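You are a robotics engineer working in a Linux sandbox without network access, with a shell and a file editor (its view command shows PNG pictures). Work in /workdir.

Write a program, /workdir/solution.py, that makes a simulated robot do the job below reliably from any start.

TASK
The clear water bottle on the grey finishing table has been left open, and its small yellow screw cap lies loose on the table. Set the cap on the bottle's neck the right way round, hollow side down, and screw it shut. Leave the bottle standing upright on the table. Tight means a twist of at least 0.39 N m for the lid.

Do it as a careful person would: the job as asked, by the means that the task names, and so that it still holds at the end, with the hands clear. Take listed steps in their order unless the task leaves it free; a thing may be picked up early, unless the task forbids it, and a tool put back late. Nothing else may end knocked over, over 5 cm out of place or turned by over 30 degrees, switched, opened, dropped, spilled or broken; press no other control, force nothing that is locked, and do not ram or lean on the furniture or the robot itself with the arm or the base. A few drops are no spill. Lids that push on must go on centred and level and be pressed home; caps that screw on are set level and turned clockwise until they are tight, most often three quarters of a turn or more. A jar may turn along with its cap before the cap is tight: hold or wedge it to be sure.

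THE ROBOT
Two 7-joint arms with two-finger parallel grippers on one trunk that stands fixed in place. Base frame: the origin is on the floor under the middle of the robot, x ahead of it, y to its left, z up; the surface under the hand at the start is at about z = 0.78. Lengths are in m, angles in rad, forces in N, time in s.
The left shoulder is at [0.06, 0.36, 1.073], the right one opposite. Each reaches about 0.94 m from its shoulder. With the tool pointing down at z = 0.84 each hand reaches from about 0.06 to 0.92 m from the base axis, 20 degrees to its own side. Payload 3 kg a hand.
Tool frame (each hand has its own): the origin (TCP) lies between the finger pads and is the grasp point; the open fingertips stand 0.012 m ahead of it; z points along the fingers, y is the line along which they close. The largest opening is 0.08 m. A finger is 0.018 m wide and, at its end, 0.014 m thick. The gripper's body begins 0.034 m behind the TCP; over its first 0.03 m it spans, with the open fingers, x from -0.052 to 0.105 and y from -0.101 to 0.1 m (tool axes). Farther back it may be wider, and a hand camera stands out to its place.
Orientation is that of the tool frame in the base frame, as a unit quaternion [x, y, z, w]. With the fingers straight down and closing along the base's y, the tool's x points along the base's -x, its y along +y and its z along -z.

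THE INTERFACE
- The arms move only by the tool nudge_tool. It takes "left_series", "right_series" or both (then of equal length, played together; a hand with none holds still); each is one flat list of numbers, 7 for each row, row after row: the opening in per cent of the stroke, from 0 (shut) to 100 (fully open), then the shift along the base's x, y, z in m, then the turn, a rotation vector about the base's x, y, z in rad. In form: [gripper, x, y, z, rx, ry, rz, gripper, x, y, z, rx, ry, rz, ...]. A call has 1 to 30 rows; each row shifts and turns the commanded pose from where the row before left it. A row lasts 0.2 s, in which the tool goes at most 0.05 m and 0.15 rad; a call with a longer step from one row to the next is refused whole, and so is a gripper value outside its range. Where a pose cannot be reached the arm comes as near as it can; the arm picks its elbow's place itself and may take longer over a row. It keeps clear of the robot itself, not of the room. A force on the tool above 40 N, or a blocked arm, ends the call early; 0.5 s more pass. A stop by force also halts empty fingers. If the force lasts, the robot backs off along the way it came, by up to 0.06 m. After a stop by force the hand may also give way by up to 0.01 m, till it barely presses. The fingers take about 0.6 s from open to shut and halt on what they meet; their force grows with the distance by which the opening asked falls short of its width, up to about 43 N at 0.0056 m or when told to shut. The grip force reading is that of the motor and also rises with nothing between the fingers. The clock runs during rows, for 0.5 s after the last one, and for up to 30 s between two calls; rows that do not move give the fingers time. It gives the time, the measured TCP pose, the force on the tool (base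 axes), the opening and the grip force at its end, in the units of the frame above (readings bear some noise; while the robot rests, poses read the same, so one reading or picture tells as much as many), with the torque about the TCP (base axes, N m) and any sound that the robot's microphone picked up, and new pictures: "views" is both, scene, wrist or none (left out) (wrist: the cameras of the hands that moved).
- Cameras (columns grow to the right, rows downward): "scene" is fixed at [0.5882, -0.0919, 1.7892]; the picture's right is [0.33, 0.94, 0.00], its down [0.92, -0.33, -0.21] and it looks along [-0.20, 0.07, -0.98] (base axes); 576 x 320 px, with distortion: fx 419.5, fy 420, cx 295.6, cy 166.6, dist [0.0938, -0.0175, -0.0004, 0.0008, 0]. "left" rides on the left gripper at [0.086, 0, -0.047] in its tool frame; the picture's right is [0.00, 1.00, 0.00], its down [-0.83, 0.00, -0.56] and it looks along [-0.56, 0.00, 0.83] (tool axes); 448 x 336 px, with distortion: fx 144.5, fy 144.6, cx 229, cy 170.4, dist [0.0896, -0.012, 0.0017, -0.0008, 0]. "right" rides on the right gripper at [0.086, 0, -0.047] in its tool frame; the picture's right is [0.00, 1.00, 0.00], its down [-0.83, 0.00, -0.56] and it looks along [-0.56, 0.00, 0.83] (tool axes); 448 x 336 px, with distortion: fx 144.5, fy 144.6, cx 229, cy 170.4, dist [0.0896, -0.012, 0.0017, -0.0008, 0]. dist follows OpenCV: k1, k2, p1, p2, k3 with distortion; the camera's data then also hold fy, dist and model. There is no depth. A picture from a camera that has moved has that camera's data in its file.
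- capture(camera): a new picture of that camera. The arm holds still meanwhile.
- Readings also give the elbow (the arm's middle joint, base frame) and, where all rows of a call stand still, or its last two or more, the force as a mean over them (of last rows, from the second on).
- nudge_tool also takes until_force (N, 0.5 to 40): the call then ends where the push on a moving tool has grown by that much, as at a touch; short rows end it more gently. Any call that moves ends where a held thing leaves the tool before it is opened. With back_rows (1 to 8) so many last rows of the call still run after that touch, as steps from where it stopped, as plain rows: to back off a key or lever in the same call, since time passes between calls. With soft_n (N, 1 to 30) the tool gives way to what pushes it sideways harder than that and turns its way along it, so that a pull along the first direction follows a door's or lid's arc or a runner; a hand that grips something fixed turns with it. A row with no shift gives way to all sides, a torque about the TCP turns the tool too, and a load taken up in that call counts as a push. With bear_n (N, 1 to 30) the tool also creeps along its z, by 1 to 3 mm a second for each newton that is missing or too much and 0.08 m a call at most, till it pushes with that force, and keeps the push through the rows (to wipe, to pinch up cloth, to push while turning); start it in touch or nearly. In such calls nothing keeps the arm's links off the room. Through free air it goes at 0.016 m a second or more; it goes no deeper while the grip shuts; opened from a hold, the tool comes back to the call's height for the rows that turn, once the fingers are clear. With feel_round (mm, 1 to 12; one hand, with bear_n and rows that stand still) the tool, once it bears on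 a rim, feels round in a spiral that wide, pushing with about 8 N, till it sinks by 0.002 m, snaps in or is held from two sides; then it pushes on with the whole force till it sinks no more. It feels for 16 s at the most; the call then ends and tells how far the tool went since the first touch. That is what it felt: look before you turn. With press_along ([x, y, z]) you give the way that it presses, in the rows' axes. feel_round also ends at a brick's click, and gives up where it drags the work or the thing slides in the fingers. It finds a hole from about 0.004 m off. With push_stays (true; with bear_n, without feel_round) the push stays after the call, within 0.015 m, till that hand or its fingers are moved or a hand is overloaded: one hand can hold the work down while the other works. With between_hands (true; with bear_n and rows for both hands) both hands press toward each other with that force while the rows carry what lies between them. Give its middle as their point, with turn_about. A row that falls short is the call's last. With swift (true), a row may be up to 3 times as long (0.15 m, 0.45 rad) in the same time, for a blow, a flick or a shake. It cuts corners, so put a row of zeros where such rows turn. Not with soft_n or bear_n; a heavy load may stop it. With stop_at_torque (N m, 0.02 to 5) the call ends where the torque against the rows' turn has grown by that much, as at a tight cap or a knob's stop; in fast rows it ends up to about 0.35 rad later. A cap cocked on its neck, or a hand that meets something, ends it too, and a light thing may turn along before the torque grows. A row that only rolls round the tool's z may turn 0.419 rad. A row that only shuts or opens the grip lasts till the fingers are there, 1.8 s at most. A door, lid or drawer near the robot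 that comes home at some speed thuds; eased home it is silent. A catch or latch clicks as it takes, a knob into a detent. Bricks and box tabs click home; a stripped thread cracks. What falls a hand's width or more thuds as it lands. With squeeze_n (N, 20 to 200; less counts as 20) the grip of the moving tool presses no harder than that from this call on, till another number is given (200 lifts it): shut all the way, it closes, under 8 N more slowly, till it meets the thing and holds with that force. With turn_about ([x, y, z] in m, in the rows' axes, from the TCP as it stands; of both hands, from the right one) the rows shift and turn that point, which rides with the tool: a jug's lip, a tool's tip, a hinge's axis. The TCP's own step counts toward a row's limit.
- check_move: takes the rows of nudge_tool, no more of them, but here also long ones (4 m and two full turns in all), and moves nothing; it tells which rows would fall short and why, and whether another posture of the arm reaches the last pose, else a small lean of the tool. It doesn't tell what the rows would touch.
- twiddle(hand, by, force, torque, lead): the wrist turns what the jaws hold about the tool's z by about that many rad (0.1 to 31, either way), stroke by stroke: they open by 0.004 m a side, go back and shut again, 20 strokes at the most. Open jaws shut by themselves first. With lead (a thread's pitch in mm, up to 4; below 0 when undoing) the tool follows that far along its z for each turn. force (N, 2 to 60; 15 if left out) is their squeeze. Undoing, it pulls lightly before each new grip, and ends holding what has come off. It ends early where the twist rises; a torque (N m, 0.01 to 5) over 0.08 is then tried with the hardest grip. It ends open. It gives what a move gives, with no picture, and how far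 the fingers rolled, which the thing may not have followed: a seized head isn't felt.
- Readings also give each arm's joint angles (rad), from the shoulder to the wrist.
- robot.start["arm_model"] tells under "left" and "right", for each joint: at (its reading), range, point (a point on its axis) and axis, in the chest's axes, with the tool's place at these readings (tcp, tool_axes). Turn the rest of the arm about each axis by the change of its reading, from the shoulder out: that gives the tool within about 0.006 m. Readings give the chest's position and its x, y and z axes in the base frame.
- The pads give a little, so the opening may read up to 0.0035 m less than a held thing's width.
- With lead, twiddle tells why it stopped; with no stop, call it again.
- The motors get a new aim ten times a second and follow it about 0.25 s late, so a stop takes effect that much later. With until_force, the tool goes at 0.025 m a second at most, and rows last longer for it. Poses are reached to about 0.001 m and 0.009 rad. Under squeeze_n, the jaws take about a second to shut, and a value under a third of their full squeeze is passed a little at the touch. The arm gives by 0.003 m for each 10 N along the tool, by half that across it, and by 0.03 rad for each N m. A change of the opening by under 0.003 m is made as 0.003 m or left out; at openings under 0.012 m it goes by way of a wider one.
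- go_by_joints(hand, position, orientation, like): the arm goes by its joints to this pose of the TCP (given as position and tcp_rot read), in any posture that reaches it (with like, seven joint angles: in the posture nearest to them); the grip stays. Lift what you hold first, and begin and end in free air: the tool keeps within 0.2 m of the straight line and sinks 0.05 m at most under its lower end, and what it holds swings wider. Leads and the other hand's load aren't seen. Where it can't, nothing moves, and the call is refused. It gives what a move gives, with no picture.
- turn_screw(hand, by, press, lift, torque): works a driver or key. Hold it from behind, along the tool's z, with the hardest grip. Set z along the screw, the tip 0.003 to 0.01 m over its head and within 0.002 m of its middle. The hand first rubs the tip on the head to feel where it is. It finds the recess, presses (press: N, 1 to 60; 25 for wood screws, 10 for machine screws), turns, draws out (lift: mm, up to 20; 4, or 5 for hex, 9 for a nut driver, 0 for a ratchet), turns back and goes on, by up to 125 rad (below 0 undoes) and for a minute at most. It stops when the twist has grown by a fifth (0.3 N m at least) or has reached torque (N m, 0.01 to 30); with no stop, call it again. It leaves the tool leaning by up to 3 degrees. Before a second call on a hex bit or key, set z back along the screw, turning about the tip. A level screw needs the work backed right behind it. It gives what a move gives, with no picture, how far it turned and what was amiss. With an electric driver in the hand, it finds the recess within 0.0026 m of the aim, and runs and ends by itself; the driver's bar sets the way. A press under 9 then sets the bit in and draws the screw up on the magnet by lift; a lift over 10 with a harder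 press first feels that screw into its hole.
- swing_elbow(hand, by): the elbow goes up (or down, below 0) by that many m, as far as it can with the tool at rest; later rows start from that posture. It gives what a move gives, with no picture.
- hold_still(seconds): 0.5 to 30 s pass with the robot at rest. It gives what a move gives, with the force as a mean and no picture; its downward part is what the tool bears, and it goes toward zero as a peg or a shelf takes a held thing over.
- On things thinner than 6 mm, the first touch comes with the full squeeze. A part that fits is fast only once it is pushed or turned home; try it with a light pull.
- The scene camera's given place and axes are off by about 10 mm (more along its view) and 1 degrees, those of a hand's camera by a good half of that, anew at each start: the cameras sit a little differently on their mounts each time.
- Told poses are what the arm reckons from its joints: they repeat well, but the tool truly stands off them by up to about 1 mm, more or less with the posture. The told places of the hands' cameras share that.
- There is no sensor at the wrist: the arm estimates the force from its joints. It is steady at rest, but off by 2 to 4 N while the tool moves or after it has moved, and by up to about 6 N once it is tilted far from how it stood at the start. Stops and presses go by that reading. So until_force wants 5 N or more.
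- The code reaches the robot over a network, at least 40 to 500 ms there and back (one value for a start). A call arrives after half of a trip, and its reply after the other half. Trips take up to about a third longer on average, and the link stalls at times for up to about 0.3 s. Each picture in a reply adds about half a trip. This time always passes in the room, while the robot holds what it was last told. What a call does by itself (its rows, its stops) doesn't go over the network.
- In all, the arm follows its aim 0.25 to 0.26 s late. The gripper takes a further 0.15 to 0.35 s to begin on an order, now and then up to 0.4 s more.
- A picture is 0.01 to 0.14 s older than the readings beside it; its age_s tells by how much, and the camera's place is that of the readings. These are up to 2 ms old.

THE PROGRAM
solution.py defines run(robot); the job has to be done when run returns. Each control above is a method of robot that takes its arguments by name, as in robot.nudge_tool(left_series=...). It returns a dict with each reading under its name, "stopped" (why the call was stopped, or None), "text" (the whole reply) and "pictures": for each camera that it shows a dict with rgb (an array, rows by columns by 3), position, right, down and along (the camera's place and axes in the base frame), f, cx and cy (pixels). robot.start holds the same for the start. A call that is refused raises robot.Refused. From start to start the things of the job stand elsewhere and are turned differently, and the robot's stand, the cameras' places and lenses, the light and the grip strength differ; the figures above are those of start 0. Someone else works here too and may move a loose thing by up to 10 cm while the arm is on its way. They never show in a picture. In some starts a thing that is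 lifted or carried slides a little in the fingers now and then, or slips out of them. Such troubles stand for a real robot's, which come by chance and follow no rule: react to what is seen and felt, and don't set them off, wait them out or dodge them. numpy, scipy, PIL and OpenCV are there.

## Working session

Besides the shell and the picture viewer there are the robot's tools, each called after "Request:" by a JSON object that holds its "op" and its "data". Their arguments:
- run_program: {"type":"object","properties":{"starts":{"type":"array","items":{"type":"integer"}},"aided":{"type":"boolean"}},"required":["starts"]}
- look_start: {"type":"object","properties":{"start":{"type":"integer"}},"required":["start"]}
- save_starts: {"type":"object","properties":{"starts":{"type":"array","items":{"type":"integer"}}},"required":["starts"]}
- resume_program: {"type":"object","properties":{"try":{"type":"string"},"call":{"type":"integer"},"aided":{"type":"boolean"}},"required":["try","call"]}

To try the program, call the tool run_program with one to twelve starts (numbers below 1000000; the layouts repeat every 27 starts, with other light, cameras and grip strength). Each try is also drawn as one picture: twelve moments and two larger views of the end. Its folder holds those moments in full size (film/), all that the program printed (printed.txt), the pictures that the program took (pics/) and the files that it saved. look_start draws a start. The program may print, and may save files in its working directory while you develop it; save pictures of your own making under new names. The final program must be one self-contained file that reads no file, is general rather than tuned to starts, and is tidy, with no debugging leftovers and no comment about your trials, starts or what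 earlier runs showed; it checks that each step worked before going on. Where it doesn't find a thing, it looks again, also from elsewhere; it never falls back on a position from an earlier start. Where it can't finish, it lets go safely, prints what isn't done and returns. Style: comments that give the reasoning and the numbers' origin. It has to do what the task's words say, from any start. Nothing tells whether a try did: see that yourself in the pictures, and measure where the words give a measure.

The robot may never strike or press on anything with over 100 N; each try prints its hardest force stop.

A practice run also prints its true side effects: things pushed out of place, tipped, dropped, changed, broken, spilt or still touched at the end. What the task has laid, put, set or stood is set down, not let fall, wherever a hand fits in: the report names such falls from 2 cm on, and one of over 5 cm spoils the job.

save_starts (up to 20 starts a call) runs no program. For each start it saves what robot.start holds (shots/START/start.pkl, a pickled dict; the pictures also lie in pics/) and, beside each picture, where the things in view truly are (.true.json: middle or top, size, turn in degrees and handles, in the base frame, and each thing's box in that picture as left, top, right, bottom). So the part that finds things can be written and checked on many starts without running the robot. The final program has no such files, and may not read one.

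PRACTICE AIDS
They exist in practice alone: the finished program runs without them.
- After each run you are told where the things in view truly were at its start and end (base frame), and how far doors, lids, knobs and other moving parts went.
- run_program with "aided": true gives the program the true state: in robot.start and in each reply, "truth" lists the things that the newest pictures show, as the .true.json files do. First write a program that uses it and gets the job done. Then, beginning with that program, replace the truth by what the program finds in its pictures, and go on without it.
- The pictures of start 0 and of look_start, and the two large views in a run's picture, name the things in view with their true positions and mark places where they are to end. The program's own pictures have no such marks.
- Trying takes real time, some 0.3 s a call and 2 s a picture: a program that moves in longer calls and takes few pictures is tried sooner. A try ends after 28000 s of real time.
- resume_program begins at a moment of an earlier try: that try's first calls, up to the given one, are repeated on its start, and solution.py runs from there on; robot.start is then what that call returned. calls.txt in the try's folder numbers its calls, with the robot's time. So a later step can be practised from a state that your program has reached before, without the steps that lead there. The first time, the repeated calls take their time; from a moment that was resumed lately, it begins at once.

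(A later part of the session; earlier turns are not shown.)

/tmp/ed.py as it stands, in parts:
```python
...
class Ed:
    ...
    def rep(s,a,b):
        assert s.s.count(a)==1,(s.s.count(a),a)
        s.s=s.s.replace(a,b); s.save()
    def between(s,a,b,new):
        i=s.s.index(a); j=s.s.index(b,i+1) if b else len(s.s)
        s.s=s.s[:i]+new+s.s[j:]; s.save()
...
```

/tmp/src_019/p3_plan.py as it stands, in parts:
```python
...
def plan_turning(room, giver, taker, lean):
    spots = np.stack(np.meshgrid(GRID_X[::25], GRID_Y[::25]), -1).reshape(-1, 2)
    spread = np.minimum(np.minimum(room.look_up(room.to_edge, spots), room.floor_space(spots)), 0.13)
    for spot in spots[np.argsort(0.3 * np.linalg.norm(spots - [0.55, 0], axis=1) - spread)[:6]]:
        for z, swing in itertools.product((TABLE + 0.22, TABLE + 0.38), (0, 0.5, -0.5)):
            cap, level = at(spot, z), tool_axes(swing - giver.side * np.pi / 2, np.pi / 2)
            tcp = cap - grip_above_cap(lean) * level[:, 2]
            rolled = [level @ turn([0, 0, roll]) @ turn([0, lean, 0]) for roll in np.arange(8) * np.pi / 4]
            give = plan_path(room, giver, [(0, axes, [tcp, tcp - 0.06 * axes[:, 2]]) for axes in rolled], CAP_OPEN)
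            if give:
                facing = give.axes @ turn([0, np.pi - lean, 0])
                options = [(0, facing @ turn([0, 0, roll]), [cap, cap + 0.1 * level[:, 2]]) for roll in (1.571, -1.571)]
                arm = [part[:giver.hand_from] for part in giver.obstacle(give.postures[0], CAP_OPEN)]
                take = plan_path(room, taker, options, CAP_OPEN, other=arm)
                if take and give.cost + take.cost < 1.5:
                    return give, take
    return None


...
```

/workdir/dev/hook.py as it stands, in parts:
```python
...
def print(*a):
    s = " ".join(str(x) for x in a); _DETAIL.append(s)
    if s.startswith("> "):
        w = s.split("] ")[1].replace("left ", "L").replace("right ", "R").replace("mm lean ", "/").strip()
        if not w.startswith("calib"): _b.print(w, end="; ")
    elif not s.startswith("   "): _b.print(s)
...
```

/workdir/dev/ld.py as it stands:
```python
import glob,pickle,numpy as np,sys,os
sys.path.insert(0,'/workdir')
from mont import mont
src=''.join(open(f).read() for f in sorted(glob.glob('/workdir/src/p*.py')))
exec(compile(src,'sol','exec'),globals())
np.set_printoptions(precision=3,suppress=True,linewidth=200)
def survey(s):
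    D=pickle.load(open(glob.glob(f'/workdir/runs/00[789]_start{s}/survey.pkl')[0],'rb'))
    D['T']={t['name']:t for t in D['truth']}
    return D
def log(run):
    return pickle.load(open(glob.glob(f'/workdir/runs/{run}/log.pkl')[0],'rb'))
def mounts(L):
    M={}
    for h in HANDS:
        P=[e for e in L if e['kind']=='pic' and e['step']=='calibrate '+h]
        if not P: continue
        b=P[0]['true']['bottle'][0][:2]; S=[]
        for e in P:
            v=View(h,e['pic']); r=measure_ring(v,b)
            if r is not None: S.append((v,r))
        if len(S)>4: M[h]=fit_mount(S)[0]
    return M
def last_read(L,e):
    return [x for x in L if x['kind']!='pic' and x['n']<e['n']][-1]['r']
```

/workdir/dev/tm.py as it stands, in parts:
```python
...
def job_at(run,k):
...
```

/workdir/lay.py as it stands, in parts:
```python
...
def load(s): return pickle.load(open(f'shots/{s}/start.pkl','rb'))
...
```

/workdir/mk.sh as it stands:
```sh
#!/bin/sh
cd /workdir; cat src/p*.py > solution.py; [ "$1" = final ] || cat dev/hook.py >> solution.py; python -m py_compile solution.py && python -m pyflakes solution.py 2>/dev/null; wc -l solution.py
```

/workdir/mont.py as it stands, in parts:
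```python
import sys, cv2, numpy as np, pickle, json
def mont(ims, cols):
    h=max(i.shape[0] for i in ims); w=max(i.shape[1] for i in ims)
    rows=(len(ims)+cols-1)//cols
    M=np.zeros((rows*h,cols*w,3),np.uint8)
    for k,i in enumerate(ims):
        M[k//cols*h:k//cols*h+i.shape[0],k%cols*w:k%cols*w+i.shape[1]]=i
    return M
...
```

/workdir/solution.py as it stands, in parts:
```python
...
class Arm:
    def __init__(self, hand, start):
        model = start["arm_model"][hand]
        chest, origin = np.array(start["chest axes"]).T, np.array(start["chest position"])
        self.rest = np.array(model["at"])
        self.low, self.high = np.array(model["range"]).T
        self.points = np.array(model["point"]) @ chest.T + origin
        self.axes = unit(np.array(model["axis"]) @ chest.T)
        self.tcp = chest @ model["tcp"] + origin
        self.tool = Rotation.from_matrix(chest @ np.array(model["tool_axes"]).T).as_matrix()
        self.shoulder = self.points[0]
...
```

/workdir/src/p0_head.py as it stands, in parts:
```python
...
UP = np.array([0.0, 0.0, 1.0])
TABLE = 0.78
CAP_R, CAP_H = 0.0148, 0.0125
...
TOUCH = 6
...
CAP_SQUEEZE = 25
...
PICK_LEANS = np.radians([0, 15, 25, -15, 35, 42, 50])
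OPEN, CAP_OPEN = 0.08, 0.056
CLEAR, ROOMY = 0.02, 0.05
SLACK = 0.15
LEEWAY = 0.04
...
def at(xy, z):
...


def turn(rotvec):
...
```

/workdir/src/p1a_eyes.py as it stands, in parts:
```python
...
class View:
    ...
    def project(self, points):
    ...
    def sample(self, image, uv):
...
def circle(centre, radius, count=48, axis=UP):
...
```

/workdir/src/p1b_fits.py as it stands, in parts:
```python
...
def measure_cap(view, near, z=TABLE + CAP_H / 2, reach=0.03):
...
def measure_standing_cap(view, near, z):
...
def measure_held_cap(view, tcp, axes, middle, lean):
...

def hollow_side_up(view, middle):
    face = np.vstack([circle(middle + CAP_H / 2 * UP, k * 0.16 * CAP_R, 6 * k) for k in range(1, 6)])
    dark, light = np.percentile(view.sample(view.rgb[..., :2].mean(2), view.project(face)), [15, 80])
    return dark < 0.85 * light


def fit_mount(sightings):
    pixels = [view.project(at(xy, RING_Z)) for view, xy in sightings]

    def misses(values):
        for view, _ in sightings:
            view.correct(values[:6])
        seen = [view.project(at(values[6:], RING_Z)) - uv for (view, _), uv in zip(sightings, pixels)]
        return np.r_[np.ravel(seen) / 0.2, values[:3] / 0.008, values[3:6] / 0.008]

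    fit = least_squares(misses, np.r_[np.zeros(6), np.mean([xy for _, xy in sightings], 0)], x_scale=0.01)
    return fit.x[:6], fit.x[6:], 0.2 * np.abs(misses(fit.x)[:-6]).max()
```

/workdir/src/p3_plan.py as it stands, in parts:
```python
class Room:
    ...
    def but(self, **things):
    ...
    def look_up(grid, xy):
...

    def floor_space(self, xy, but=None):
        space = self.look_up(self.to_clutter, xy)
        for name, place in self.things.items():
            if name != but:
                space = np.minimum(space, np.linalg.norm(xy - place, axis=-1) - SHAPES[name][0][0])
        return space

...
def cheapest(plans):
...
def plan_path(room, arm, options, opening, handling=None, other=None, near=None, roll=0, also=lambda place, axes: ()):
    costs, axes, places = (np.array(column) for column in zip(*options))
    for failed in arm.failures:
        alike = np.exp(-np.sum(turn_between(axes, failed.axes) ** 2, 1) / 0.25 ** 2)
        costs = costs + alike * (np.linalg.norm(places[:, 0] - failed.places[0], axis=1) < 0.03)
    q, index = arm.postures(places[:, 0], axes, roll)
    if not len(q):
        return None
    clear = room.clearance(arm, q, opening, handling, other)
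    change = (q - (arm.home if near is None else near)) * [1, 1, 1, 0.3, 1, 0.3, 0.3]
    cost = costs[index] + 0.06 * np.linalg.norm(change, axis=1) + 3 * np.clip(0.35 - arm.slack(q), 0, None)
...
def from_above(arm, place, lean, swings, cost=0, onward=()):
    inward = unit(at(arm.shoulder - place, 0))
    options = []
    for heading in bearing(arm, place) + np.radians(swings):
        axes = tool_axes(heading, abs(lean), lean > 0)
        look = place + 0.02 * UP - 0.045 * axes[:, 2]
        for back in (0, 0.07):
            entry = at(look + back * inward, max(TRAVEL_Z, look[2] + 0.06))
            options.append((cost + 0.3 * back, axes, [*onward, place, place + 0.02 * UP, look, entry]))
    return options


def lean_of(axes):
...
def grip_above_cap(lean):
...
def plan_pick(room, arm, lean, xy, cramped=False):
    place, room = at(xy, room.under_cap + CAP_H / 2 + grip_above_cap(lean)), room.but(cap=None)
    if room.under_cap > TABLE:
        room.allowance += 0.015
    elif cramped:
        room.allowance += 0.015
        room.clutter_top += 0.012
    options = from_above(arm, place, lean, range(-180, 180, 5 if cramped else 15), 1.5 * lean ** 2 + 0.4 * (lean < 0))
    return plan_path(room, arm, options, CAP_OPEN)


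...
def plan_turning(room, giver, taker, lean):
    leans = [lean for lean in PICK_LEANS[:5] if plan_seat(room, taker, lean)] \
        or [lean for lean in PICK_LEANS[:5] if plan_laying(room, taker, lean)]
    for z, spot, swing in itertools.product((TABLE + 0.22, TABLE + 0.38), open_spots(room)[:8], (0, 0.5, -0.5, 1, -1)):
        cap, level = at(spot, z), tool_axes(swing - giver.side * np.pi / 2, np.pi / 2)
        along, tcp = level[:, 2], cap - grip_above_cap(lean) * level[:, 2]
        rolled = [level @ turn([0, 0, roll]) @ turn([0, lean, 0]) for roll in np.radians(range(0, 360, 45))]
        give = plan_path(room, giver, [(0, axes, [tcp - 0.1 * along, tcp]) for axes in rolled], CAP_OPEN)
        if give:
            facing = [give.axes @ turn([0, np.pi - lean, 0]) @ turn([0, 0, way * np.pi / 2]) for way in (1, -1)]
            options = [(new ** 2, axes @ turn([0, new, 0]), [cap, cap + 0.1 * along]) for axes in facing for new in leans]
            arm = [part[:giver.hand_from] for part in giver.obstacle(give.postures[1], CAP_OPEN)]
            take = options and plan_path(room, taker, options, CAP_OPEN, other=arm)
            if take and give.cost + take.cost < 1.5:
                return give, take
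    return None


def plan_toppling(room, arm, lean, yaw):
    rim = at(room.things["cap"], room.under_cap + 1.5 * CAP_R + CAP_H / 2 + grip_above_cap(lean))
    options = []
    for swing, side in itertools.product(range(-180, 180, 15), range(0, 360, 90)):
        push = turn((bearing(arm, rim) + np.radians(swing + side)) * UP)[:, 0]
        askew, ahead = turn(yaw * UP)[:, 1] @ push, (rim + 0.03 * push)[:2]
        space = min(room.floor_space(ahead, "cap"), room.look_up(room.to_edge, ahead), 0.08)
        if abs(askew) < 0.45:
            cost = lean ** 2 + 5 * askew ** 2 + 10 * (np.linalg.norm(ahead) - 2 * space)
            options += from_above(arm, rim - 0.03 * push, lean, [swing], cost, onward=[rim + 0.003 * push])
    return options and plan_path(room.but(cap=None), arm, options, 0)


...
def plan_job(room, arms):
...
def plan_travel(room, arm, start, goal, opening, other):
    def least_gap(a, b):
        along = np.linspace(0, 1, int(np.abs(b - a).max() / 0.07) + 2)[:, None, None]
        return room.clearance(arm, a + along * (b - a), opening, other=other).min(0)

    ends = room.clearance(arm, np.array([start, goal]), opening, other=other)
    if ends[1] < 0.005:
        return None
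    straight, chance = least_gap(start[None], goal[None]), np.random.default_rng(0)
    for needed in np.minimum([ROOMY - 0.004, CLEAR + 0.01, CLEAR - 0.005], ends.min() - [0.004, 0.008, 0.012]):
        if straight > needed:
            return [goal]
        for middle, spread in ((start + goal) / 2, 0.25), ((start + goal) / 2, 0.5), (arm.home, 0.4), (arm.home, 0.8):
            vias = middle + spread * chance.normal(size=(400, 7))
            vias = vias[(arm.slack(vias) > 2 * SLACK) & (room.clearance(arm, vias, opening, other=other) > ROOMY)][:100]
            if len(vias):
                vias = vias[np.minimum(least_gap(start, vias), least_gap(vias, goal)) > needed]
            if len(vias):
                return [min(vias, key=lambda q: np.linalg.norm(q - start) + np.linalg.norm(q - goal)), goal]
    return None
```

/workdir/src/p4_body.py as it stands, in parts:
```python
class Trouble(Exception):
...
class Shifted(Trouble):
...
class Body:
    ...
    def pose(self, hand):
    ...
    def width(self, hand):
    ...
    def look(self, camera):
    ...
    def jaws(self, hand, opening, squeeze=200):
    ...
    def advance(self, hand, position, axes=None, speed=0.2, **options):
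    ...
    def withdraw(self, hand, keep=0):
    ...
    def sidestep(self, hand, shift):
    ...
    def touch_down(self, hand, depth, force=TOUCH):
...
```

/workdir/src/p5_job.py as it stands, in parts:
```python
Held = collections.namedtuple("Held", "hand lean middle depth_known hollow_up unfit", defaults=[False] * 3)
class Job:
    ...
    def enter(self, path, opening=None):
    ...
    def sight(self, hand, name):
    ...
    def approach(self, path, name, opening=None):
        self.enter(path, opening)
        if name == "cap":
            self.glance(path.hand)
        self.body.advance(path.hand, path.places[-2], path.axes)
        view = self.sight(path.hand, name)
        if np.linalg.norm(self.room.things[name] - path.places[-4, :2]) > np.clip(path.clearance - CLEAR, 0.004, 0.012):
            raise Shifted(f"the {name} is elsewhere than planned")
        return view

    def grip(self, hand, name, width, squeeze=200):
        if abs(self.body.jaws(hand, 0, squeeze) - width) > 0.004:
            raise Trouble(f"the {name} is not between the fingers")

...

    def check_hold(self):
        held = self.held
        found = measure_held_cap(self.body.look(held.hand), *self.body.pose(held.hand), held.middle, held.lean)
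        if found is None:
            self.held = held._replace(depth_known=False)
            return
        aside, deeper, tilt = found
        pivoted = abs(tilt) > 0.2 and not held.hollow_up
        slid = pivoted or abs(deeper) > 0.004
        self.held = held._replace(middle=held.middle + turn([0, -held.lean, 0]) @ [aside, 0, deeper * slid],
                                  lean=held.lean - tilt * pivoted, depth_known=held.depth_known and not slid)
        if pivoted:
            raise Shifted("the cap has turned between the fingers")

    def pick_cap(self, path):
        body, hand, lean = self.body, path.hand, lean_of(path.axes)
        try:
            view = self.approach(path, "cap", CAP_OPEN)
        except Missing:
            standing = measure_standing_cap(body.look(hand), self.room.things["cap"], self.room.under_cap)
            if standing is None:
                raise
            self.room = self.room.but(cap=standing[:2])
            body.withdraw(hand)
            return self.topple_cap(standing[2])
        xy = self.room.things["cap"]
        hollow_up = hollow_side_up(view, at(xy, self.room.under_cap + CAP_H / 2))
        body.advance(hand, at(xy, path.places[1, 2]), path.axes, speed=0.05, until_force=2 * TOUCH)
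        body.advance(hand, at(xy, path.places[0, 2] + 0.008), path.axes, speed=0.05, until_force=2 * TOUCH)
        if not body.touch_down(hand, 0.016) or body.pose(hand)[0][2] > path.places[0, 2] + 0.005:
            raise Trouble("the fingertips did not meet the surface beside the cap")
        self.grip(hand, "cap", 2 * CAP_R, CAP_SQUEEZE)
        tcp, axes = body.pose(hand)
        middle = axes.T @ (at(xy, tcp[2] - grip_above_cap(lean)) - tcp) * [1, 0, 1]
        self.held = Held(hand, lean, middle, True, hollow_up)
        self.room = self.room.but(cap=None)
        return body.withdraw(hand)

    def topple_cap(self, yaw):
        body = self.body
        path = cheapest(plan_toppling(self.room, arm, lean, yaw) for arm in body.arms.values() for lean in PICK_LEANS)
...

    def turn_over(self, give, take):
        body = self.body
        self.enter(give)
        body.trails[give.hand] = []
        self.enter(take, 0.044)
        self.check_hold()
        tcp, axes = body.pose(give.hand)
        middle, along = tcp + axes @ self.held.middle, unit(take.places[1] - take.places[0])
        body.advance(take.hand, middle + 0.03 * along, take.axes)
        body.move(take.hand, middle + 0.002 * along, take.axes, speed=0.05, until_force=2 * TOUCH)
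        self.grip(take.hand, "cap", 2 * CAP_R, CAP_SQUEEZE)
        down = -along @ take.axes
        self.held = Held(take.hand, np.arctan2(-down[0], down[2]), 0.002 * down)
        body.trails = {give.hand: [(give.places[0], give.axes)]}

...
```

```bash
cd /workdir && cat dev/ed.py
python - <<'E'
import sys; sys.path.insert(0,'dev')
from ed import Ed
Ed('src/p0_head.py').rep("OPEN, CAP_OPEN = 0.08, 0.056\n","OPEN, CAP_OPEN = 0.08, 0.056\nCAMERA = np.array([0.086, 0, -0.047])\n")
Ed('src/p3_plan.py').rep('''    def floor_space(self, xy, but=None):
''','''    def off_clutter(self, xy):
        ways = circle(np.zeros(3), 1)
        away = ways[self.look_up(self.to_clutter, xy + 0.05 * ways[:, :2]).argmax()]
        return away, self.look_up(self.to_clutter, xy + 0.03 * away[:2]) - 0.03 if self.under_cap == TABLE else 1.0

    def floor_space(self, xy, but=None):
''')
Ed('src/p3_plan.py').rep('''    options = from_above(arm, place, lean, range(-180, 180, 5 if cramped else 15), 1.5 * lean ** 2 + 0.4 * (lean < 0))
    return plan_path(room, arm, options, CAP_OPEN)
''','''    options, (away, gap) = [], room.off_clutter(xy)
    for cost, axes, places in from_above(arm, place, lean, range(-180, 180, 5 if cramped else 15)):
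        aside = max(0.025 - 2.3 * gap - (places[2] + axes @ CAMERA - place) @ away, 0)
        if aside < 0.08:
            places[2:] += aside * away
            options.append((cost + 1.5 * lean ** 2 + 0.4 * (lean < 0) + 5 * aside, axes, places))
    return plan_path(room, arm, options, CAP_OPEN)
''')
Ed('src/p3_plan.py').rep("axes, [*onward, place, place + 0.02 * UP, look, entry]))","axes, np.array([*onward, place, place + 0.02 * UP, look, entry])))")
Ed('src/p3_plan.py').rep('''                return [min(vias, key=lambda q: np.linalg.norm(q - start) + np.linalg.norm(q - goal)), goal]''','''                lengths = sum(np.linalg.norm(vias - end, axis=1)
                              + 4 * np.linalg.norm(arm.pose(vias)[0] - arm.pose(end)[0], axis=1) for end in (start, goal))
                return [vias[lengths.argmin()], goal]''')
Ed('src/p1b_fits.py').rep('''    face = np.vstack([circle(middle + CAP_H / 2 * UP, k * 0.16 * CAP_R, 6 * k) for k in range(1, 6)])
    dark, light = np.percentile(view.sample(view.rgb[..., :2].mean(2), view.project(face)), [15, 80])
''','''    face = view.project(np.vstack([circle(middle + CAP_H / 2 * UP, k * 0.16 * CAP_R, 6 * k) for k in range(1, 6)]))
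    yellow = view.sample(view.yellow, face)
    face = face[yellow >= min(0.5 * np.percentile(yellow, 75), yellow.max())]
    dark, light = np.percentile(view.sample(view.rgb[..., :2].mean(2), face), [15, 80])
''')
E
cat > dev/t27.py <<'E'
# hollow test ratios on all logged pick pictures
from ld import *
rows=[]
for f in sorted(glob.glob('/workdir/runs/0[12][0-9]_*/log.pkl')):
    try: L=pickle.load(open(f,'rb'))['log']
    except Exception: continue
    for e in L:
        if e['kind']=='pic' and e.get('step','').startswith('pick') and 'cap' in e['true'] and e['pic']['position'][2]<1.0:
            v=View(e['cam'],e['pic']); c,t=e['true']['cap'][:2]
            xy=measure_cap(v,c[:2],reach=0.13)
            if xy is None: print(f[14:26],e['n'],'none',t); continue
            face = v.project(np.vstack([circle(at(xy,TABLE+CAP_H), k * 0.16 * CAP_R, 6 * k) for k in range(1, 6)]))
            y=v.sample(v.yellow,face); g=v.sample(v.rgb[...,:2].mean(2),face); keep=y>=0.5*np.percentile(y,75)
            a=np.divide(*np.percentile(g,[15,80])); b=np.divide(*np.percentile(g[keep],[15,80]))
            if b<0.95 or a<0.95 or t>5: print(f[14:26],e['n'],t,'%.2f %.2f kept %.2f sup %.2f'%(a,b,keep.mean(),v.fit.support))
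            rows.append(b)
print(len(rows))
E
cd dev && OMP_NUM_THREADS=1 python t27.py
```

```text
import re
class Ed:
    def __init__(s,p): s.p='/workdir/'+p; s.s=open(s.p).read()
    def rep(s,a,b):
        assert s.s.count(a)==1,(s.s.count(a),a)
        s.s=s.s.replace(a,b); s.save()
    def between(s,a,b,new):
        i=s.s.index(a); j=s.s.index(b,i+1) if b else len(s.s)
        s.s=s.s[:i]+new+s.s[j:]; s.save()
    def save(s): open(s.p,'w').write(s.s)
013_start81/ 65 0 0.87 0.87 kept 1.00 sup 0.85
013_start82/ 68 0 0.77 0.77 kept 1.00 sup 0.94
013_start82/ 180 0 0.78 0.78 kept 1.00 sup 0.85
013_start82/ 227 179 0.54 0.54 kept 1.00 sup 0.94
013_start82/ 254 179 0.53 0.53 kept 1.00 sup 0.96
013_start82/ 281 179 0.55 0.55 kept 1.00 sup 0.94
013_start82/ 308 179 0.54 0.54 kept 1.00 sup 0.94
013_start82/ 335 179 0.53 0.53 kept 1.00 sup 0.94
013_start83/ 69 none 0
013_start84/ 72 0 0.72 0.72 kept 1.00 sup 0.77
013_start84/ 104 180 0.51 0.53 kept 0.96 sup 0.83
013_start84/ 108 180 0.47 0.56 kept 0.84 sup 0.92
013_start84/ 140 180 0.66 0.66 kept 1.00 sup 1.00
013_start84/ 144 180 0.65 0.66 kept 0.99 sup 0.88
013_start84/ 181 0 0.80 0.80 kept 1.00 sup 0.92
013_start84/ 232 none 180
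013_start84/ 236 none 180
013_start85/ 72 0 0.89 0.89 kept 1.00 sup 0.88
013_start86/ 64 0 0.94 0.94 kept 1.00 sup 0.96
013_start86/ 68 0 0.87 0.87 kept 1.00 sup 0.98
016_start81/ 63 0 0.84 0.84 kept 1.00 sup 0.94
016_start82/ 68 0 0.76 0.76 kept 1.00 sup 0.88
016_start82/ 159 none 108
016_start82/ 187 none 108
016_start82/ 272 none 108
016_start84/ 72 0 0.71 0.71 kept 1.00 sup 0.88
016_start86/ 63 0 0.93 0.93 kept 1.00 sup 1.00
016_start86/ 68 0 0.73 0.73 kept 1.00 sup 0.92
017_start87/ 101 0 0.73 0.73 kept 1.00 sup 0.90
017_start88/ 82 0 0.81 0.81 kept 1.00 sup 0.98
017_start89/ 105 0 0.76 0.76 kept 1.00 sup 0.94
017_start89/ 151 none 0
017_start90/ 69 0 0.80 0.80 kept 1.00 sup 1.00
017_start91/ 69 0 0.78 0.78 kept 1.00 sup 0.71
017_start91/ 137 none 0
017_start92/ 67 0 0.78 0.78 kept 1.00 sup 0.98
017_start93/ 91 0 0.82 0.82 kept 1.00 sup 0.88
017_start93/ 146 0 0.82 0.82 kept 1.00 sup 0.88
017_start95/ 68 0 0.94 0.94 kept 1.00 sup 1.00
017_start95/ 73 0 0.70 0.70 kept 1.00 sup 0.92
017_start95/ 100 180 0.67 0.67 kept 1.00 sup 1.00
017_start95/ 105 180 0.56 0.62 kept 0.92 sup 0.65
017_start96/ 70 0 0.92 0.92 kept 1.00 sup 0.85
017_start97/ 79 0 0.82 0.82 kept 1.00 sup 0.96
017_start98/ 83 0 0.83 0.83 kept 1.00 sup 1.00
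018_start101 78 0 0.95 0.95 kept 1.00 sup 1.00
018_start103 111 180 0.79 0.79 kept 1.00 sup 1.00
018_start103 143 180 0.41 0.42 kept 0.96 sup 0.71
018_start103 172 179 0.50 0.50 kept 1.00 sup 0.83
018_start104 66 none 0
018_start87/ 69 0 0.95 0.95 kept 1.00 sup 1.00
018_start89/ 105 180 0.52 0.52 kept 1.00 sup 0.98
018_start99/ 68 0 0.92 0.92 kept 1.00 sup 1.00
019_start107 63 0 0.95 0.95 kept 1.00 sup 0.98
019_start110 65 none 0
019_start114 72 0 0.94 0.94 kept 1.00 sup 1.00
020_start117 117 180 0.78 0.78 kept 1.00 sup 1.00
020_start119 118 180 0.56 0.56 kept 1.00 sup 0.90
020_start121 100 180 0.67 0.67 kept 1.00 sup 0.90
020_start122 106 180 0.70 0.70 kept 1.00 sup 1.00
020_start125 141 none 90
020_start125 172 none 90
020_start125 199 none 90
020_start125 226 none 90
020_start126 64 0 0.95 0.95 kept 1.00 sup 1.00
020_start126 95 180 0.73 0.73 kept 1.00 sup 1.00
020_start126 195 180 0.78 0.78 kept 1.00 sup 1.00
020_start126 246 169 0.50 0.50 kept 1.00 sup 1.00
020_start126 331 179 0.49 0.49 kept 1.00 sup 0.98
020_start127 65 0 0.93 0.93 kept 1.00 sup 0.96
020_start128 76 0 0.94 0.94 kept 1.00 sup 1.00
020_start128 110 180 0.70 0.70 kept 1.00 sup 0.88
021_start121 101 155 0.74 0.74 kept 1.00 sup 0.92
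021_start123 109 180 0.59 0.59 kept 1.00 sup 0.94
021_start123 155 0 0.94 0.94 kept 1.00 sup 1.00
021_start125 135 none 180
021_start125 136 none 180
021_start125 188 none 180
021_start125 189 none 180
021_start125 226 none 180
021_start125 227 none 180
021_start125 250 none 180
021_start125 251 none 180
021_start130 105 81 0.79 0.79 kept 1.00 sup 1.00
021_start132 188 180 0.46 0.46 kept 1.00 sup 0.90
021_start133 118 0 0.84 0.86 kept 0.74 sup 0.60
021_start133 171 none 145
021_start137 172 none 96
139
```

```bash
cd /workdir/dev && cat > t27.py <<'E'
from ld import *
rows=[]
for f in sorted(glob.glob('/workdir/runs/01[89]_*/log.pkl')+glob.glob('/workdir/runs/02[0-9]_*/log.pkl')):
    L=pickle.load(open(f,'rb'))['log']
    for e in L:
        if e['kind']=='pic' and e.get('step','').startswith('pick') and 'cap' in e['true'] and e['pic']['position'][2]<1.0:
            v=View(e['cam'],e['pic']); c,t=e['true']['cap'][:2]
            xy=measure_cap(v,c[:2],reach=0.2)
            if xy is None: continue
            P=np.vstack([circle(at(xy,TABLE+CAP_H), k * 0.16 * CAP_R, 6 * k) for k in range(1, 6)]); face = v.project(P)
            y=v.sample(v.yellow,face); g=v.sample(v.rgb[...,:2].mean(2),face); keep=y>=0.5*np.percentile(y,75)
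            t2=v.sample(v.yellow/v.level,face); k2=t2>=0.8*np.median(t2)
            b=np.divide(*np.percentile(g[keep],[15,80])); b2=np.divide(*np.percentile(g[k2],[15,80]))
            res=g[k2]/(P[k2]@np.linalg.lstsq(P[k2],g[k2],rcond=None)[0]); c=np.divide(*np.percentile(res,[15,80]))
            rows.append((t>60,b,b2,c,f[14:26]))
for h in (0,1):
    R=[r for r in rows if r[0]==h]
    for i in (1,2,3): print(h,i,np.round(sorted([r[i] for r in R],reverse=bool(h))[:10],2),len(R))
E
OMP_NUM_THREADS=1 python t27.py; grep -n "Trouble\|^> \|DROP" ../runs/020_start125/detail.txt | head -12; for r in 125 129 133; do grep  "^> \|DROP" ../runs/021_start$r/detail.txt | head -7; done
```

```text
0 1 [0.86 0.92 0.93 0.94 0.94 0.94 0.95 0.95 0.95 0.95] 62
0 2 [0.86 0.92 0.94 0.94 0.94 0.95 0.95 0.95 0.95 0.95] 62
0 3 [0.96 0.96 0.97 0.97 0.97 0.97 0.97 0.97 0.97 0.97] 62
1 1 [0.79 0.79 0.78 0.78 0.74 0.73 0.7  0.7  0.67 0.59] 18
1 2 [0.83 0.78 0.78 0.77 0.77 0.74 0.73 0.71 0.7  0.7 ] 18
1 3 [0.89 0.81 0.81 0.81 0.8  0.79 0.77 0.76 0.76 0.75] 18
1:> [0 t=0] survey 
2:> [11 t=13] calibrate left 57mm lean 60
4:> [32 t=49] calibrate right 36mm lean 20
6:> [56 t=90] carry bottle right 51mm lean 20
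13:> [76 t=152] pick_cap left 45mm lean 35
20:TEST DROP at [0.7477 0.1031 1.1291]
22:Trouble: test.
23:> [103 t=208] survey 
25:> [115 t=224] carry flask left 52mm lean 0
32:> [130 t=285] pick_cap right 33mm lean 25
38:Trouble: the cap is not where it was.
39:> [149 t=324] survey 
> [0 t=0] survey 
> [11 t=12] calibrate left 57mm lean 60
> [32 t=48] calibrate right 36mm lean 20
> [56 t=88] carry bottle right 50mm lean 20
> [76 t=146] pick_cap left 45mm lean 35
TEST DROP at [0.7456 0.1527 1.1149]
> [102 t=199] survey 
> [0 t=0] survey 
> [11 t=14] calibrate left 26mm lean 40
> [34 t=54] calibrate right 36mm lean 20
> [57 t=94] pick_cap right 45mm lean 15
TEST DROP at [ 0.6815 -0.0228  1.1482]
> [82 t=150] survey 
> [94 t=168] survey 
> [0 t=0] survey 
> [12 t=13] calibrate left 26mm lean 40
> [35 t=43] calibrate right 45mm lean 0
> [55 t=72] pick_cap left 45mm lean 35
TEST DROP at [ 0.759  -0.0243  1.1183]
> [80 t=120] survey 
> [92 t=133] carry flask left 94mm lean 0
```

```bash
cd /workdir && grep -A1 -h "] turn_over" runs/02*/detail.txt runs/01[89]*/printed.txt | grep held | cut -c1-140; echo; grep -h "held #" runs/02*/detail.txt runs/01[89]*/printed.txt | grep -v "tilt 9[01]" | sed 's/.*fit//' | awk '{print}' | sort -t's' -k2 | head -12
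```

```text
   held #135 prior [-4.3  0.   6.3] fit [ 1.3 -0.1  1.1  3.5 -0. ] s0.96 true [1.8 0.4 2.4] tilt 91
   held #137 prior [ 1.8 -0.   6.9] fit [-0.  -0.5  2.7  3.4 -0.6] s0.60 true [2.5 0.  1. ] tilt 90
   held #120 prior [ 0.2 -0.   5.8] fit [ 1.1  0.1 -0.8  2.   0.1] s0.85 true [ 1.3  0.1 -0.5] tilt 90
   held #127 prior [-4.6 -0.   6. ] fit [ 0.3 -0.1 -1.3  9.2 -0.1] s0.94 true [-0.2  0.4  1.2] tilt 90
   held #112 prior [-3.2  0.   6.9] fit [ 0.6  0.1  0.1 -0.2  0.1] s0.90 true [-0.4  0.3  0.9] tilt 90
   ## call 205 go_by_joints stopped: stopped (right hand): the held thing left the tool; the commanded pose is now the measured one
   held #263 prior [0.2 0.  5.7] fit [ 1.  -0.2 -0.   0.2 -0. ] s0.96 true [-0.6  0.2  1.4] tilt 90
   held #348 prior [-0.2 -0.   5.8] fit [ 0.5 -0.4  3.7 -2.3 -0.1] s0.96 true [-0.4 -0.4  4.2] tilt 91
   held #128 prior [0.2 0.  5.8] fit [ 1.4  0.3 -0.3  0.9 -0. ] s1.00 true [0.3 0.8 0.4] tilt 90
   held #124 prior [-3.6 -0.   6.7] fit [ 0.3  0.1 -0.1 -3.5  0.1] s0.85 true [0.1 0.3 0.6] tilt 90
   held #127 prior [1.6 0.  7. ] fit [ 1.2 -0.1  0.7 -1.4  0. ] s0.73 true [ 2.8 -0.   0.4] tilt 90
   held #123 prior [-5.1 -0.   5.3] fit [ 0.7 -0.6 -0.8 -5.2  0. ] s0.98 true [-0.8  0.2  0.9] tilt 90
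   held #208 prior [-0.1 -0.   5.7] fit [2.7 0.2 1.8 1.9 0.2] s0.96 true [ 2.  -0.4  3.5] tilt 90
   held #135 prior [-3.9  0.   6.5] fit [ -0.5   0.5   4.1 -19.6  -0.2] s0.58 true [-1.7  0.1  2.7] tilt 124
   held #188 prior [ 0.8 -0.   5.8] fit [ 1.5  0.3 -1.3  0.5  0. ] s0.90 true [ 2.4 -0.7  0.9] tilt 90
   held #212 prior [-2.2  0.   6.8] fit [ 2.9 -0.3  2.7  3.2  0. ] s0.98 true [ 2.3 -0.6  5.6] tilt 91
   held #190 prior [-2.  -0.   6.9] fit [ 1.8 -0.1 -0.6  2.5  0.2] s1.00 true [ 1.9 -0.3  0.8] tilt 90
   held #122 prior [ 0.2 -0.   5.7] fit [ 1.5 -0.3  2.3  0.7  0.1] s0.83 true [ 1.5 -0.1  3.8] tilt 91

 [ -0.5   0.5   4.1 -19.6  -0.2] s0.58 true [-1.7  0.1  2.7] tilt 124
 [-2.7 -0.7 -0.4 11.1 -1. ] s0.71 true [-0.3  0.2  0.3] tilt 0
 [ 0.1  0.1 -5.3  2.   0.1] s0.73 true [ 0.1 -0.1 -5.5] tilt 2
 [-0.9  0.1  1.9 -2.2 -0.2] s0.83 true [-0.6 -0.   1.4] tilt 1
 [ 1.2 -0.6  0.8 -0.8 -0.1] s0.85 true [-0.4 -0.2  1.4] tilt 0
 [ 0.7  0.1  1.2  0.9 -0.1] s0.90 true [-0.3 -1.   1.3] tilt 0
 [ 0.6 -0.2  0.   1.3  0.1] s0.90 true [-0.6 -0.2  0.1] tilt 0
 [ 0.2 -0.5  0.8  1.6  0. ] s0.92 true [ 0.8 -0.4  0. ] tilt 0
 [ 0.1 -0.3  5.9 -2.3 -0.1] s0.92 true [-2.4 -0.5  4.8] tilt 0
 [-0.2 -0.7  1.5 -0.   0.2] s0.94 true [-0.  -0.3  2.3] tilt 0
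 [ 0.6 -0.1 -3.5 -2.2  0.3] s0.94 true [-0.4 -0.1 -5.9] tilt 1
 [-0.6  0.5  0.3 -2.5 -0.1] s0.94 true [-0.6  0.4  0.1] tilt 0
```

```bash
cd /workdir && python - <<'E'
import sys; sys.path.insert(0,'dev')
from ed import Ed
Ed('src/p1b_fits.py').between("def hollow_side_up","def fit_mount",'''def hollow_side_up(view, middle):
    face = np.vstack([circle(middle + CAP_H / 2 * UP, k * 0.16 * CAP_R, 6 * k) for k in range(1, 6)])
    yellow = view.sample(np.clip(view.yellow, 0, None), view.project(face))
    face = face[yellow >= 0.5 * np.percentile(yellow, 75)]
    shade = view.sample(view.rgb[..., :2].mean(2), view.project(face))
    dark, light = np.percentile(shade / (face @ np.linalg.lstsq(face, shade, rcond=None)[0]), [15, 80])
    return dark < 0.91 * light


''')
e=Ed('src/p3_plan.py')
e.rep('''    options, (away, gap) = [], room.off_clutter(xy)
''','''    options, (away, gap) = [], room.off_clutter(xy)
    place += np.clip(0.006 - gap, 0, 0.012) * away
''')
e.rep('''            options.append((cost + 1.5 * lean ** 2 + 0.4 * (lean < 0) + 5 * aside, axes, places))
    return plan_path(room, arm, options, CAP_OPEN)''','''            options.append((cost + 1.5 * lean ** 2 + 0.4 * (lean < 0) + 5 * aside, axes, places))
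    return plan_path(room, arm, options, CAP_OPEN)''')
e.rep('''    costs, axes, places = (np.array(column) for column in zip(*options))
''','''    if not options:
        return None
    costs, axes, places = (np.array(column) for column in zip(*options))
''')
e.rep("take = options and plan_path(","take = plan_path(")
e.rep("return options and plan_path(room.but(cap=None), arm, options, 0)","return plan_path(room.but(cap=None), arm, options, 0)")
e.rep("        if abs(askew) < 0.45:\n","        if abs(askew) < 0.45 and space > 0.01:\n")
e=Ed('src/p5_job.py')
e.rep('''        view = self.sight(path.hand, name)
        if np.linalg.norm(self.room.things[name] - path.places[-4, :2]) > np.clip(path.clearance - CLEAR, 0.004, 0.012):''','''        planned, view = self.room.things[name], self.sight(path.hand, name)
        if np.linalg.norm(self.room.things[name] - planned) > np.clip(path.clearance - CLEAR, 0.004, 0.012):''')
e.between("    def check_hold","    def turn_over",'''    def check_hold(self):
        held = self.held
        found = measure_held_cap(self.body.look(held.hand), *self.body.pose(held.hand), held.middle, held.lean)
        if found is None:
            self.held = held._replace(unfit=True)
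            raise Shifted("the cap does not sit square between the fingers")
        aside, deeper, tilt = found
        pivoted = abs(tilt) > 0.2
        slid = pivoted or abs(deeper) > 0.004
        self.held = held._replace(middle=held.middle + turn([0, -held.lean, 0]) @ [aside, 0, deeper * slid],
                                  lean=held.lean - tilt * pivoted, depth_known=held.depth_known and not slid)
        if pivoted:
            raise Shifted("the cap has turned between the fingers")

    def pick_cap(self, path):
        try:
            view = self.approach(path, "cap", CAP_OPEN)
        except Missing:
            self.lay_flat(path)
        else:
            hollow_up = hollow_side_up(view, at(self.room.things["cap"], self.room.under_cap + CAP_H / 2))
            self.take_cap(path, hollow_up=hollow_up)

    def take_cap(self, path, **notes):
        body, hand, lean, xy = self.body, path.hand, lean_of(path.axes), self.room.things["cap"]
        body.advance(hand, at(xy, path.places[1, 2]), path.axes, speed=0.05, until_force=2 * TOUCH)
        body.advance(hand, at(xy, path.places[0, 2] + 0.008), path.axes, speed=0.05, until_force=2 * TOUCH)
        if not body.touch_down(hand, 0.016) or body.pose(hand)[0][2] > path.places[0, 2] + 0.005:
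            raise Trouble("the fingertips did not meet the surface beside the cap")
        self.grip(hand, "cap", 2 * CAP_R, CAP_SQUEEZE)
        tcp, axes = body.pose(hand)
        middle = axes.T @ (at(xy, tcp[2] - grip_above_cap(lean)) - tcp) * [1, 0, 1]
        self.held = Held(hand, lean, middle, depth_known=True)._replace(**notes)
        self.room = self.room.but(cap=None)
        away, gap = self.room.off_clutter(xy)
        if gap < CAP_R + 0.005:
            body.sidestep(hand, 0.015 * away + 0.003 * UP)
        body.withdraw(hand)

    def lay_flat(self, pick):
        body = self.body
        standing = measure_standing_cap(body.look(pick.hand), self.room.things["cap"], self.room.under_cap)
        if standing is None:
            raise Trouble("the cap is not where it was")
        self.room = self.room.but(cap=standing[:2])
        path = cheapest(plan_toppling(self.room, arm, lean, standing[2])
                        for arm in body.arms.values() for lean in PICK_LEANS)
        if path:
            body.withdraw(pick.hand)
            self.topple_cap(path)
        else:
            lean = lean_of(pick.axes)
            self.take_cap(pick, lean=lean - 0.65 if lean > 0.4 else lean + 0.65, unfit=True)

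    def topple_cap(self, path):
        body = self.body
        self.enter(path)
        body.jaws(path.hand, 0)
        body.advance(path.hand, path.places[3], path.axes)
        for place in path.places[2::-1]:
            body.advance(path.hand, place, path.axes, speed=0.05, until_force=2 * TOUCH)
        self.surveyed = False

''')
e.rep('''        self.grip(take.hand, "cap", 2 * CAP_R, CAP_SQUEEZE)
''','''        self.grip(take.hand, "cap", body.width(give.hand), CAP_SQUEEZE, tolerance=0.0015)
''')
e.rep('''    def grip(self, hand, name, width, squeeze=200):
        if abs(self.body.jaws(hand, 0, squeeze) - width) > 0.004:''','''    def grip(self, hand, name, width, squeeze=200, tolerance=0.004):
        if abs(self.body.jaws(hand, 0, squeeze) - width) > tolerance:''')
E
./mk.sh; cat > dev/t28.py <<'E'
from tm import *
import time
for a in sys.argv[1:]:
    run,k=a.split(':'); J,G=job_at(run,int(k)); t=time.time()
    p=plan_job(J.room,J.body.arms)
    print(run,J.room.things,J.room.off_clutter(J.room.things['cap']),'%.0fs'%(time.time()-t))
    if p:
        for n,x in p.paths.items(): print('  ',n,x.hand,'%.2f'%x.cost,'%.3f'%x.clearance,round(np.degrees(lean_of(x.axes))),x.places[0],x.places[2])
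E
cd dev; OMP_NUM_THREADS=1 python t28.py 021_start125:1 021_start129:1 021_start133:1 021_start136:1 020_start125:1 019_start110:1 019_start115:1
```

```text
1575 solution.py
021_start125 {'bottle': array([ 0.757, -0.087]), 'cap': array([0.804, 0.111]), 'flask': array([0.71, 0.01])} (array([-0.5  , -0.866,  0.   ]), np.float64(0.006715119501371644)) 4s
   flask left 0.03 0.051 0 [0.71 0.22 1.02] [0.71 0.22 1.02]
   pick left 2.50 0.021 25 [0.804 0.111 0.794] [0.769 0.053 0.855]
021_start129 {'bottle': array([ 0.76 , -0.089]), 'cap': array([0.681, 0.046]), 'flask': array([ 0.354, -0.086])} (array([-0.131, -0.991,  0.   ]), np.float64(-0.003999999999999997)) 5s
   bottle right 0.07 0.189 0 [ 0.76  -0.194  1.03 ] [ 0.76  -0.194  1.03 ]
   pick right 2.47 0.022 25 [0.679 0.036 0.794] [ 0.671 -0.055  0.855]
021_start133 {'bottle': array([ 0.567, -0.288]), 'cap': array([ 0.796, -0.035]), 'flask': array([0.618, 0.026])} (array([-0.991, -0.131,  0.   ]), np.float64(0.0)) 4s
   flask left 0.02 0.150 0 [0.618 0.131 1.02 ] [0.618 0.131 1.02 ]
   pick left 1.61 0.032 35 [ 0.79  -0.036  0.794] [ 0.723 -0.038  0.851]
021_start136 {'bottle': array([ 0.682, -0.129]), 'cap': array([0.9  , 0.201]), 'flask': array([ 0.602, -0.058])} (array([-0.793,  0.609,  0.   ]), np.float64(0.0025576411921994155)) 3s
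   pick left 2.97 0.022 50 [0.897 0.203 0.793] [0.868 0.228 0.842]
020_start125 {'bottle': array([ 0.758, -0.089]), 'cap': array([0.752, 0.101]), 'flask': array([0.71, 0.01])} (array([-0.707, -0.707,  0.   ]), np.float64(0.04271863585079137)) 35s
   flask left 0.04 0.052 0 [0.562 0.158 1.02 ] [0.562 0.158 1.02 ]
   pick right 1.07 0.033 25 [0.752 0.101 0.794] [0.736 0.09  0.855]
   seat right 0.03 0.087 25 [ 0.758 -0.089  1.046] [ 0.739 -0.086  1.106]
   hold left 0.31 0.043 -90 [ 0.751 -0.087  0.94 ] [ 0.653 -0.065  1.15 ]
   screw right 0.09 0.091 0 [ 0.758 -0.089  1.043] [ 0.758 -0.089  1.108]
019_start110 {'bottle': array([ 0.707, -0.14 ]), 'cap': array([ 0.805, -0.146]), 'flask': array([0.558, 0.01 ])} (array([-0.991, -0.131,  0.   ]), np.float64(0.0040000000000000036)) 5s
   bottle right 0.08 0.058 0 [0.707 0.035 1.03 ] [0.707 0.035 1.03 ]
   pick right 2.17 0.024 25 [ 0.803 -0.146  0.794] [ 0.73  -0.156  0.855]
019_start115 {'bottle': array([ 0.631, -0.304]), 'cap': array([ 0.844, -0.049]), 'flask': array([0.674, 0.042])} (array([0., 1., 0.]), np.float64(0.096)) 2s
   pick right 2.78 0.021 25 [ 0.844 -0.049  0.794] [ 0.837 -0.066  0.855]
   seat right 0.04 0.113 25 [ 0.631 -0.304  1.046] [ 0.642 -0.319  1.106]
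   hold left 0.31 0.042 -90 [ 0.628 -0.297  0.94 ] [ 0.593 -0.203  1.15 ]
   screw right 0.03 0.117 0 [ 0.631 -0.304  1.043] [ 0.631 -0.304  1.108]
```

```bash
cd /workdir && python - <<'E'
import sys; sys.path.insert(0,'dev')
from ed import Ed
e=Ed('src/p5_job.py')
e.rep('''            self.held = held._replace(unfit=True)
            raise Shifted("the cap does not sit square between the fingers")
''','''            self.held = held._replace(depth_known=False)
            return False
''')
e.rep('''            raise Shifted("the cap has turned between the fingers")
''','''            raise Shifted("the cap has turned between the fingers")
        return True
''')
e.rep('''        self.check_hold()
        tcp, axes = body.pose(give.hand)
''','''        if not self.check_hold():
            self.held = self.held._replace(unfit=True)
            raise Shifted("the cap does not sit square between the fingers")
        tcp, axes = body.pose(give.hand)
''')
import pickle
m=pickle.load(open('runs/021_start125/log.pkl','rb'))['start']['arm_model']
import json,numpy as np
open('dev/resume.py','w').write('''
_run2 = run
def run(robot):
    if "arm_model" not in robot.start: print("no arm_model"); robot.start["arm_model"] = %s
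    _run2(robot)
'''%json.dumps(m,default=lambda a:np.asarray(a).tolist()))
E
./mk.sh; cat dev/resume.py >> solution.py
```

```text
1578 solution.py
```

Request:
{"op": "resume_program", "data": {"try": "020_start125", "call": 103, "aided": true}}

```text
start 125: the program ran to its end; ended at 660 s after 225 calls; force stops 0; side effects: none; picture: runs/022_start125/film.png
truly, at the start (base frame, m): water bottle middle [0.819, -0.171, 0.909], turned -154.0 degrees; drink flask middle [0.713, 0.013, 0.906], turned -129.0 degrees; lid middle [0.715, 0.231, 0.786], turned -129.0 degrees
truly, at the end (base frame, m): water bottle middle [0.759, -0.09, 0.909], turned -154.0 degrees; lid middle [0.759, -0.09, 1.035], turned 126.0 degrees; drink flask middle [0.713, 0.013, 0.906], turned -128.0 degrees; statement stack middle [0.966, 0.142, 0.825], turned -125.0 degrees; statement stack middle [0.966, 0.142, 0.795], turned -129.0 degrees
survey; carry flask L59/0; pick_cap R32/25; topple_cap L25/15; survey; saw cap [0.7583 0.0765] 0.78 true (array([0.76 , 0.077, 0.786]), 0)
pick_cap R28/-15; seat_cap R91/-15; screw L43/-90 R91/0; carry flask L58/0; Done: the bottle is screwed shut.
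end: {'cap': ([0.759, -0.09, 1.035], 0)} ['stroke 254 True False', 'stroke 276 False True']
```

Request:
{"op": "resume_program", "data": {"try": "021_start129", "call": 82, "aided": true}}

```text
start 129: the program ran to its end; ended at 582 s after 214 calls; force stops 0; side effects: none; picture: runs/023_start129/film.png
truly, at the start (base frame, m): water bottle middle [0.763, -0.091, 0.909], turned -25.0 degrees; statement stack middle [0.681, 0.153, 0.825], turned -89.0 degrees; drink flask middle [0.354, -0.09, 0.906], turned -93.0 degrees
truly, at the end (base frame, m): water bottle middle [0.763, -0.091, 0.909], turned -25.0 degrees; lid middle [0.677, 0.037, 0.797], turned -6.0 degrees; statement stack middle [0.681, 0.153, 0.825], turned -89.0 degrees; statement stack middle [0.681, 0.153, 0.795], turned -93.0 degrees; mobile phone middle [1.04, -0.075, 0.784], turned 7.0 degrees
survey; carry bottle R194/20; carry bottle R194/20; pick_cap R22/25; Trouble: the cap is not where it was.
survey; saw cap [0.6801 0.045 ] 0.78 true (array([0.677, 0.037, 0.797]), 108)
pick_cap L22/25; Trouble: the cap is not where it was.
survey; saw cap [0.68   0.0434] 0.78 true (array([0.677, 0.037, 0.797]), 108)
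pick_cap R22/42; Trouble: the cap is not where it was.
survey; saw cap [0.6808 0.0448] 0.78 true (array([0.677, 0.037, 0.797]), 108)
Trouble: no clear way to do the job was found.
survey; saw cap [0.6809 0.0455] 0.78 true (array([0.677, 0.037, 0.797]), 108)
pick_cap L22/25; Trouble: the cap is not where it was.
survey; saw cap [0.6803 0.0438] 0.78 true (array([0.677, 0.037, 0.797]), 108)
carry bottle R194/20; Not done: the cap is not on the bottle.
end: {'cap': ([0.677, 0.037, 0.797], 108)} []
```

Request:
{"op": "resume_program", "data": {"try": "021_start125", "call": 102, "aided": true}}

```text
start 125: the program ran to its end; ended at 657 s after 237 calls; force stops 0; side effects: none; picture: runs/024_start125/film.png
truly, at the start (base frame, m): water bottle middle [0.819, -0.171, 0.909], turned -154.0 degrees; drink flask middle [0.713, 0.013, 0.906], turned -129.0 degrees; lid middle [0.715, 0.231, 0.786], turned -129.0 degrees
truly, at the end (base frame, m): water bottle middle [0.729, -0.106, 0.909], turned -154.0 degrees; lid middle [0.729, -0.106, 1.035], turned -54.0 degrees; drink flask middle [0.713, 0.011, 0.906], turned -128.0 degrees; statement stack middle [0.966, 0.142, 0.825], turned -125.0 degrees; statement stack middle [0.966, 0.142, 0.795], turned -129.0 degrees
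survey; carry flask L51/0; carry bottle R88/0; pick_cap L22/25; turn_over L54/107 R92/90; seat_cap R101/0; screw L47/-90 R98/0; carry flask L50/0; Done: the bottle is screwed shut.
end: {'cap': ([0.729, -0.106, 1.035], 0)} ['stroke 252 True False', 'stroke 291 False True']
```

Request:
{"op": "resume_program", "data": {"try": "021_start133", "call": 80, "aided": true}}

```text
start 133: the program ran to its end; ended at 417 s after 179 calls; force stops 0; side effects: none; picture: runs/025_start133/film.png
truly, at the start (base frame, m): water bottle middle [0.567, -0.288, 0.909], turned 125.0 degrees; drink flask middle [0.62, 0.025, 0.906], turned -177.0 degrees; lid middle [0.823, 0.085, 0.786], turned -177.0 degrees
truly, at the end (base frame, m): water bottle middle [0.567, -0.286, 0.909], turned 125.0 degrees; drink flask middle [0.619, 0.026, 0.906], turned -177.0 degrees; lid middle [0.567, -0.286, 1.035], turned -34.0 degrees; statement stack middle [0.925, -0.161, 0.825], turned -173.0 degrees
survey; carry flask L150/0; pick_cap R32/35; seat_cap R110/35; screw L42/-90 R117/0; carry flask L155/0; Done: the bottle is screwed shut.
end: {'cap': ([0.567, -0.286, 1.035], 0)} ['stroke 257 True False', 'stroke 296 False True']
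```

Request:
{"op": "resume_program", "data": {"try": "021_start136", "call": 84, "aided": true}}

```text
start 136: the program ran to its end; ended at 607 s after 305 calls; force stops 0; side effects: none; picture: runs/026_start136/film.png
truly, at the start (base frame, m): water bottle middle [0.683, -0.132, 0.909], turned 131.0 degrees; drink flask middle [0.605, -0.058, 0.906], turned -133.0 degrees
truly, at the end (base frame, m): water bottle middle [0.683, -0.132, 0.909], turned 131.0 degrees
survey; pick_cap L21/25; Trouble: the left hand was stopped: stopped in row 15 (left hand): the force on the tool changed by as much as was asked; the commanded pose now lies on the row's line, as far along as the tool got.
survey; saw cap [0.8995 0.2011] 0.78 true (array([0.891, 0.196, 0.796]), 90)
pick_cap L22/50; Trouble: the left hand was stopped: stopped in row 3 (left hand): the force on the tool changed by as much as was asked; the commanded pose now lies on the row's line, as far along as the tool got.
survey; saw cap [0.8985 0.2038] 0.78 true (array([0.891, 0.196, 0.796]), 90)
pick_cap L22/50; Trouble: the cap is not between the fingers.
survey; saw cap [0.8995 0.2036] 0.78 true (array([0.892, 0.197, 0.796]), 90)
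pick_cap L21/25; Trouble: the left hand was stopped: stopped in row 3 (left hand): the force on the tool changed by as much as was asked; the commanded pose now lies on the row's line, as far along as the tool got.
survey; saw cap [0.9003 0.2023] 0.78 true (array([0.892, 0.197, 0.796]), 90)
pick_cap L21/35; Trouble: the left hand was stopped: stopped in row 2 (left hand): the force on the tool changed by as much as was asked; the commanded pose now lies on the row's line, as far along as the tool got.
survey; saw cap [0.9001 0.2045] 0.78 true (array([0.892, 0.197, 0.796]), 90)
pick_cap L21/50; Trouble: the cap is not between the fingers.
survey; saw cap [0.8996 0.2038] 0.78 true (array([0.892, 0.197, 0.796]), 90)
pick_cap L22/35; Trouble: the cap is not between the fingers.
survey; saw cap [0.9013 0.2046] 0.78 true (array([0.892, 0.199, 0.796]), 90)
pick_cap L21/25; Trouble: the cap is not between the fingers.
Not done: the cap is not on the bottle.
end: {'cap': ([0.889, 0.202, 0.796], 90)} []
```

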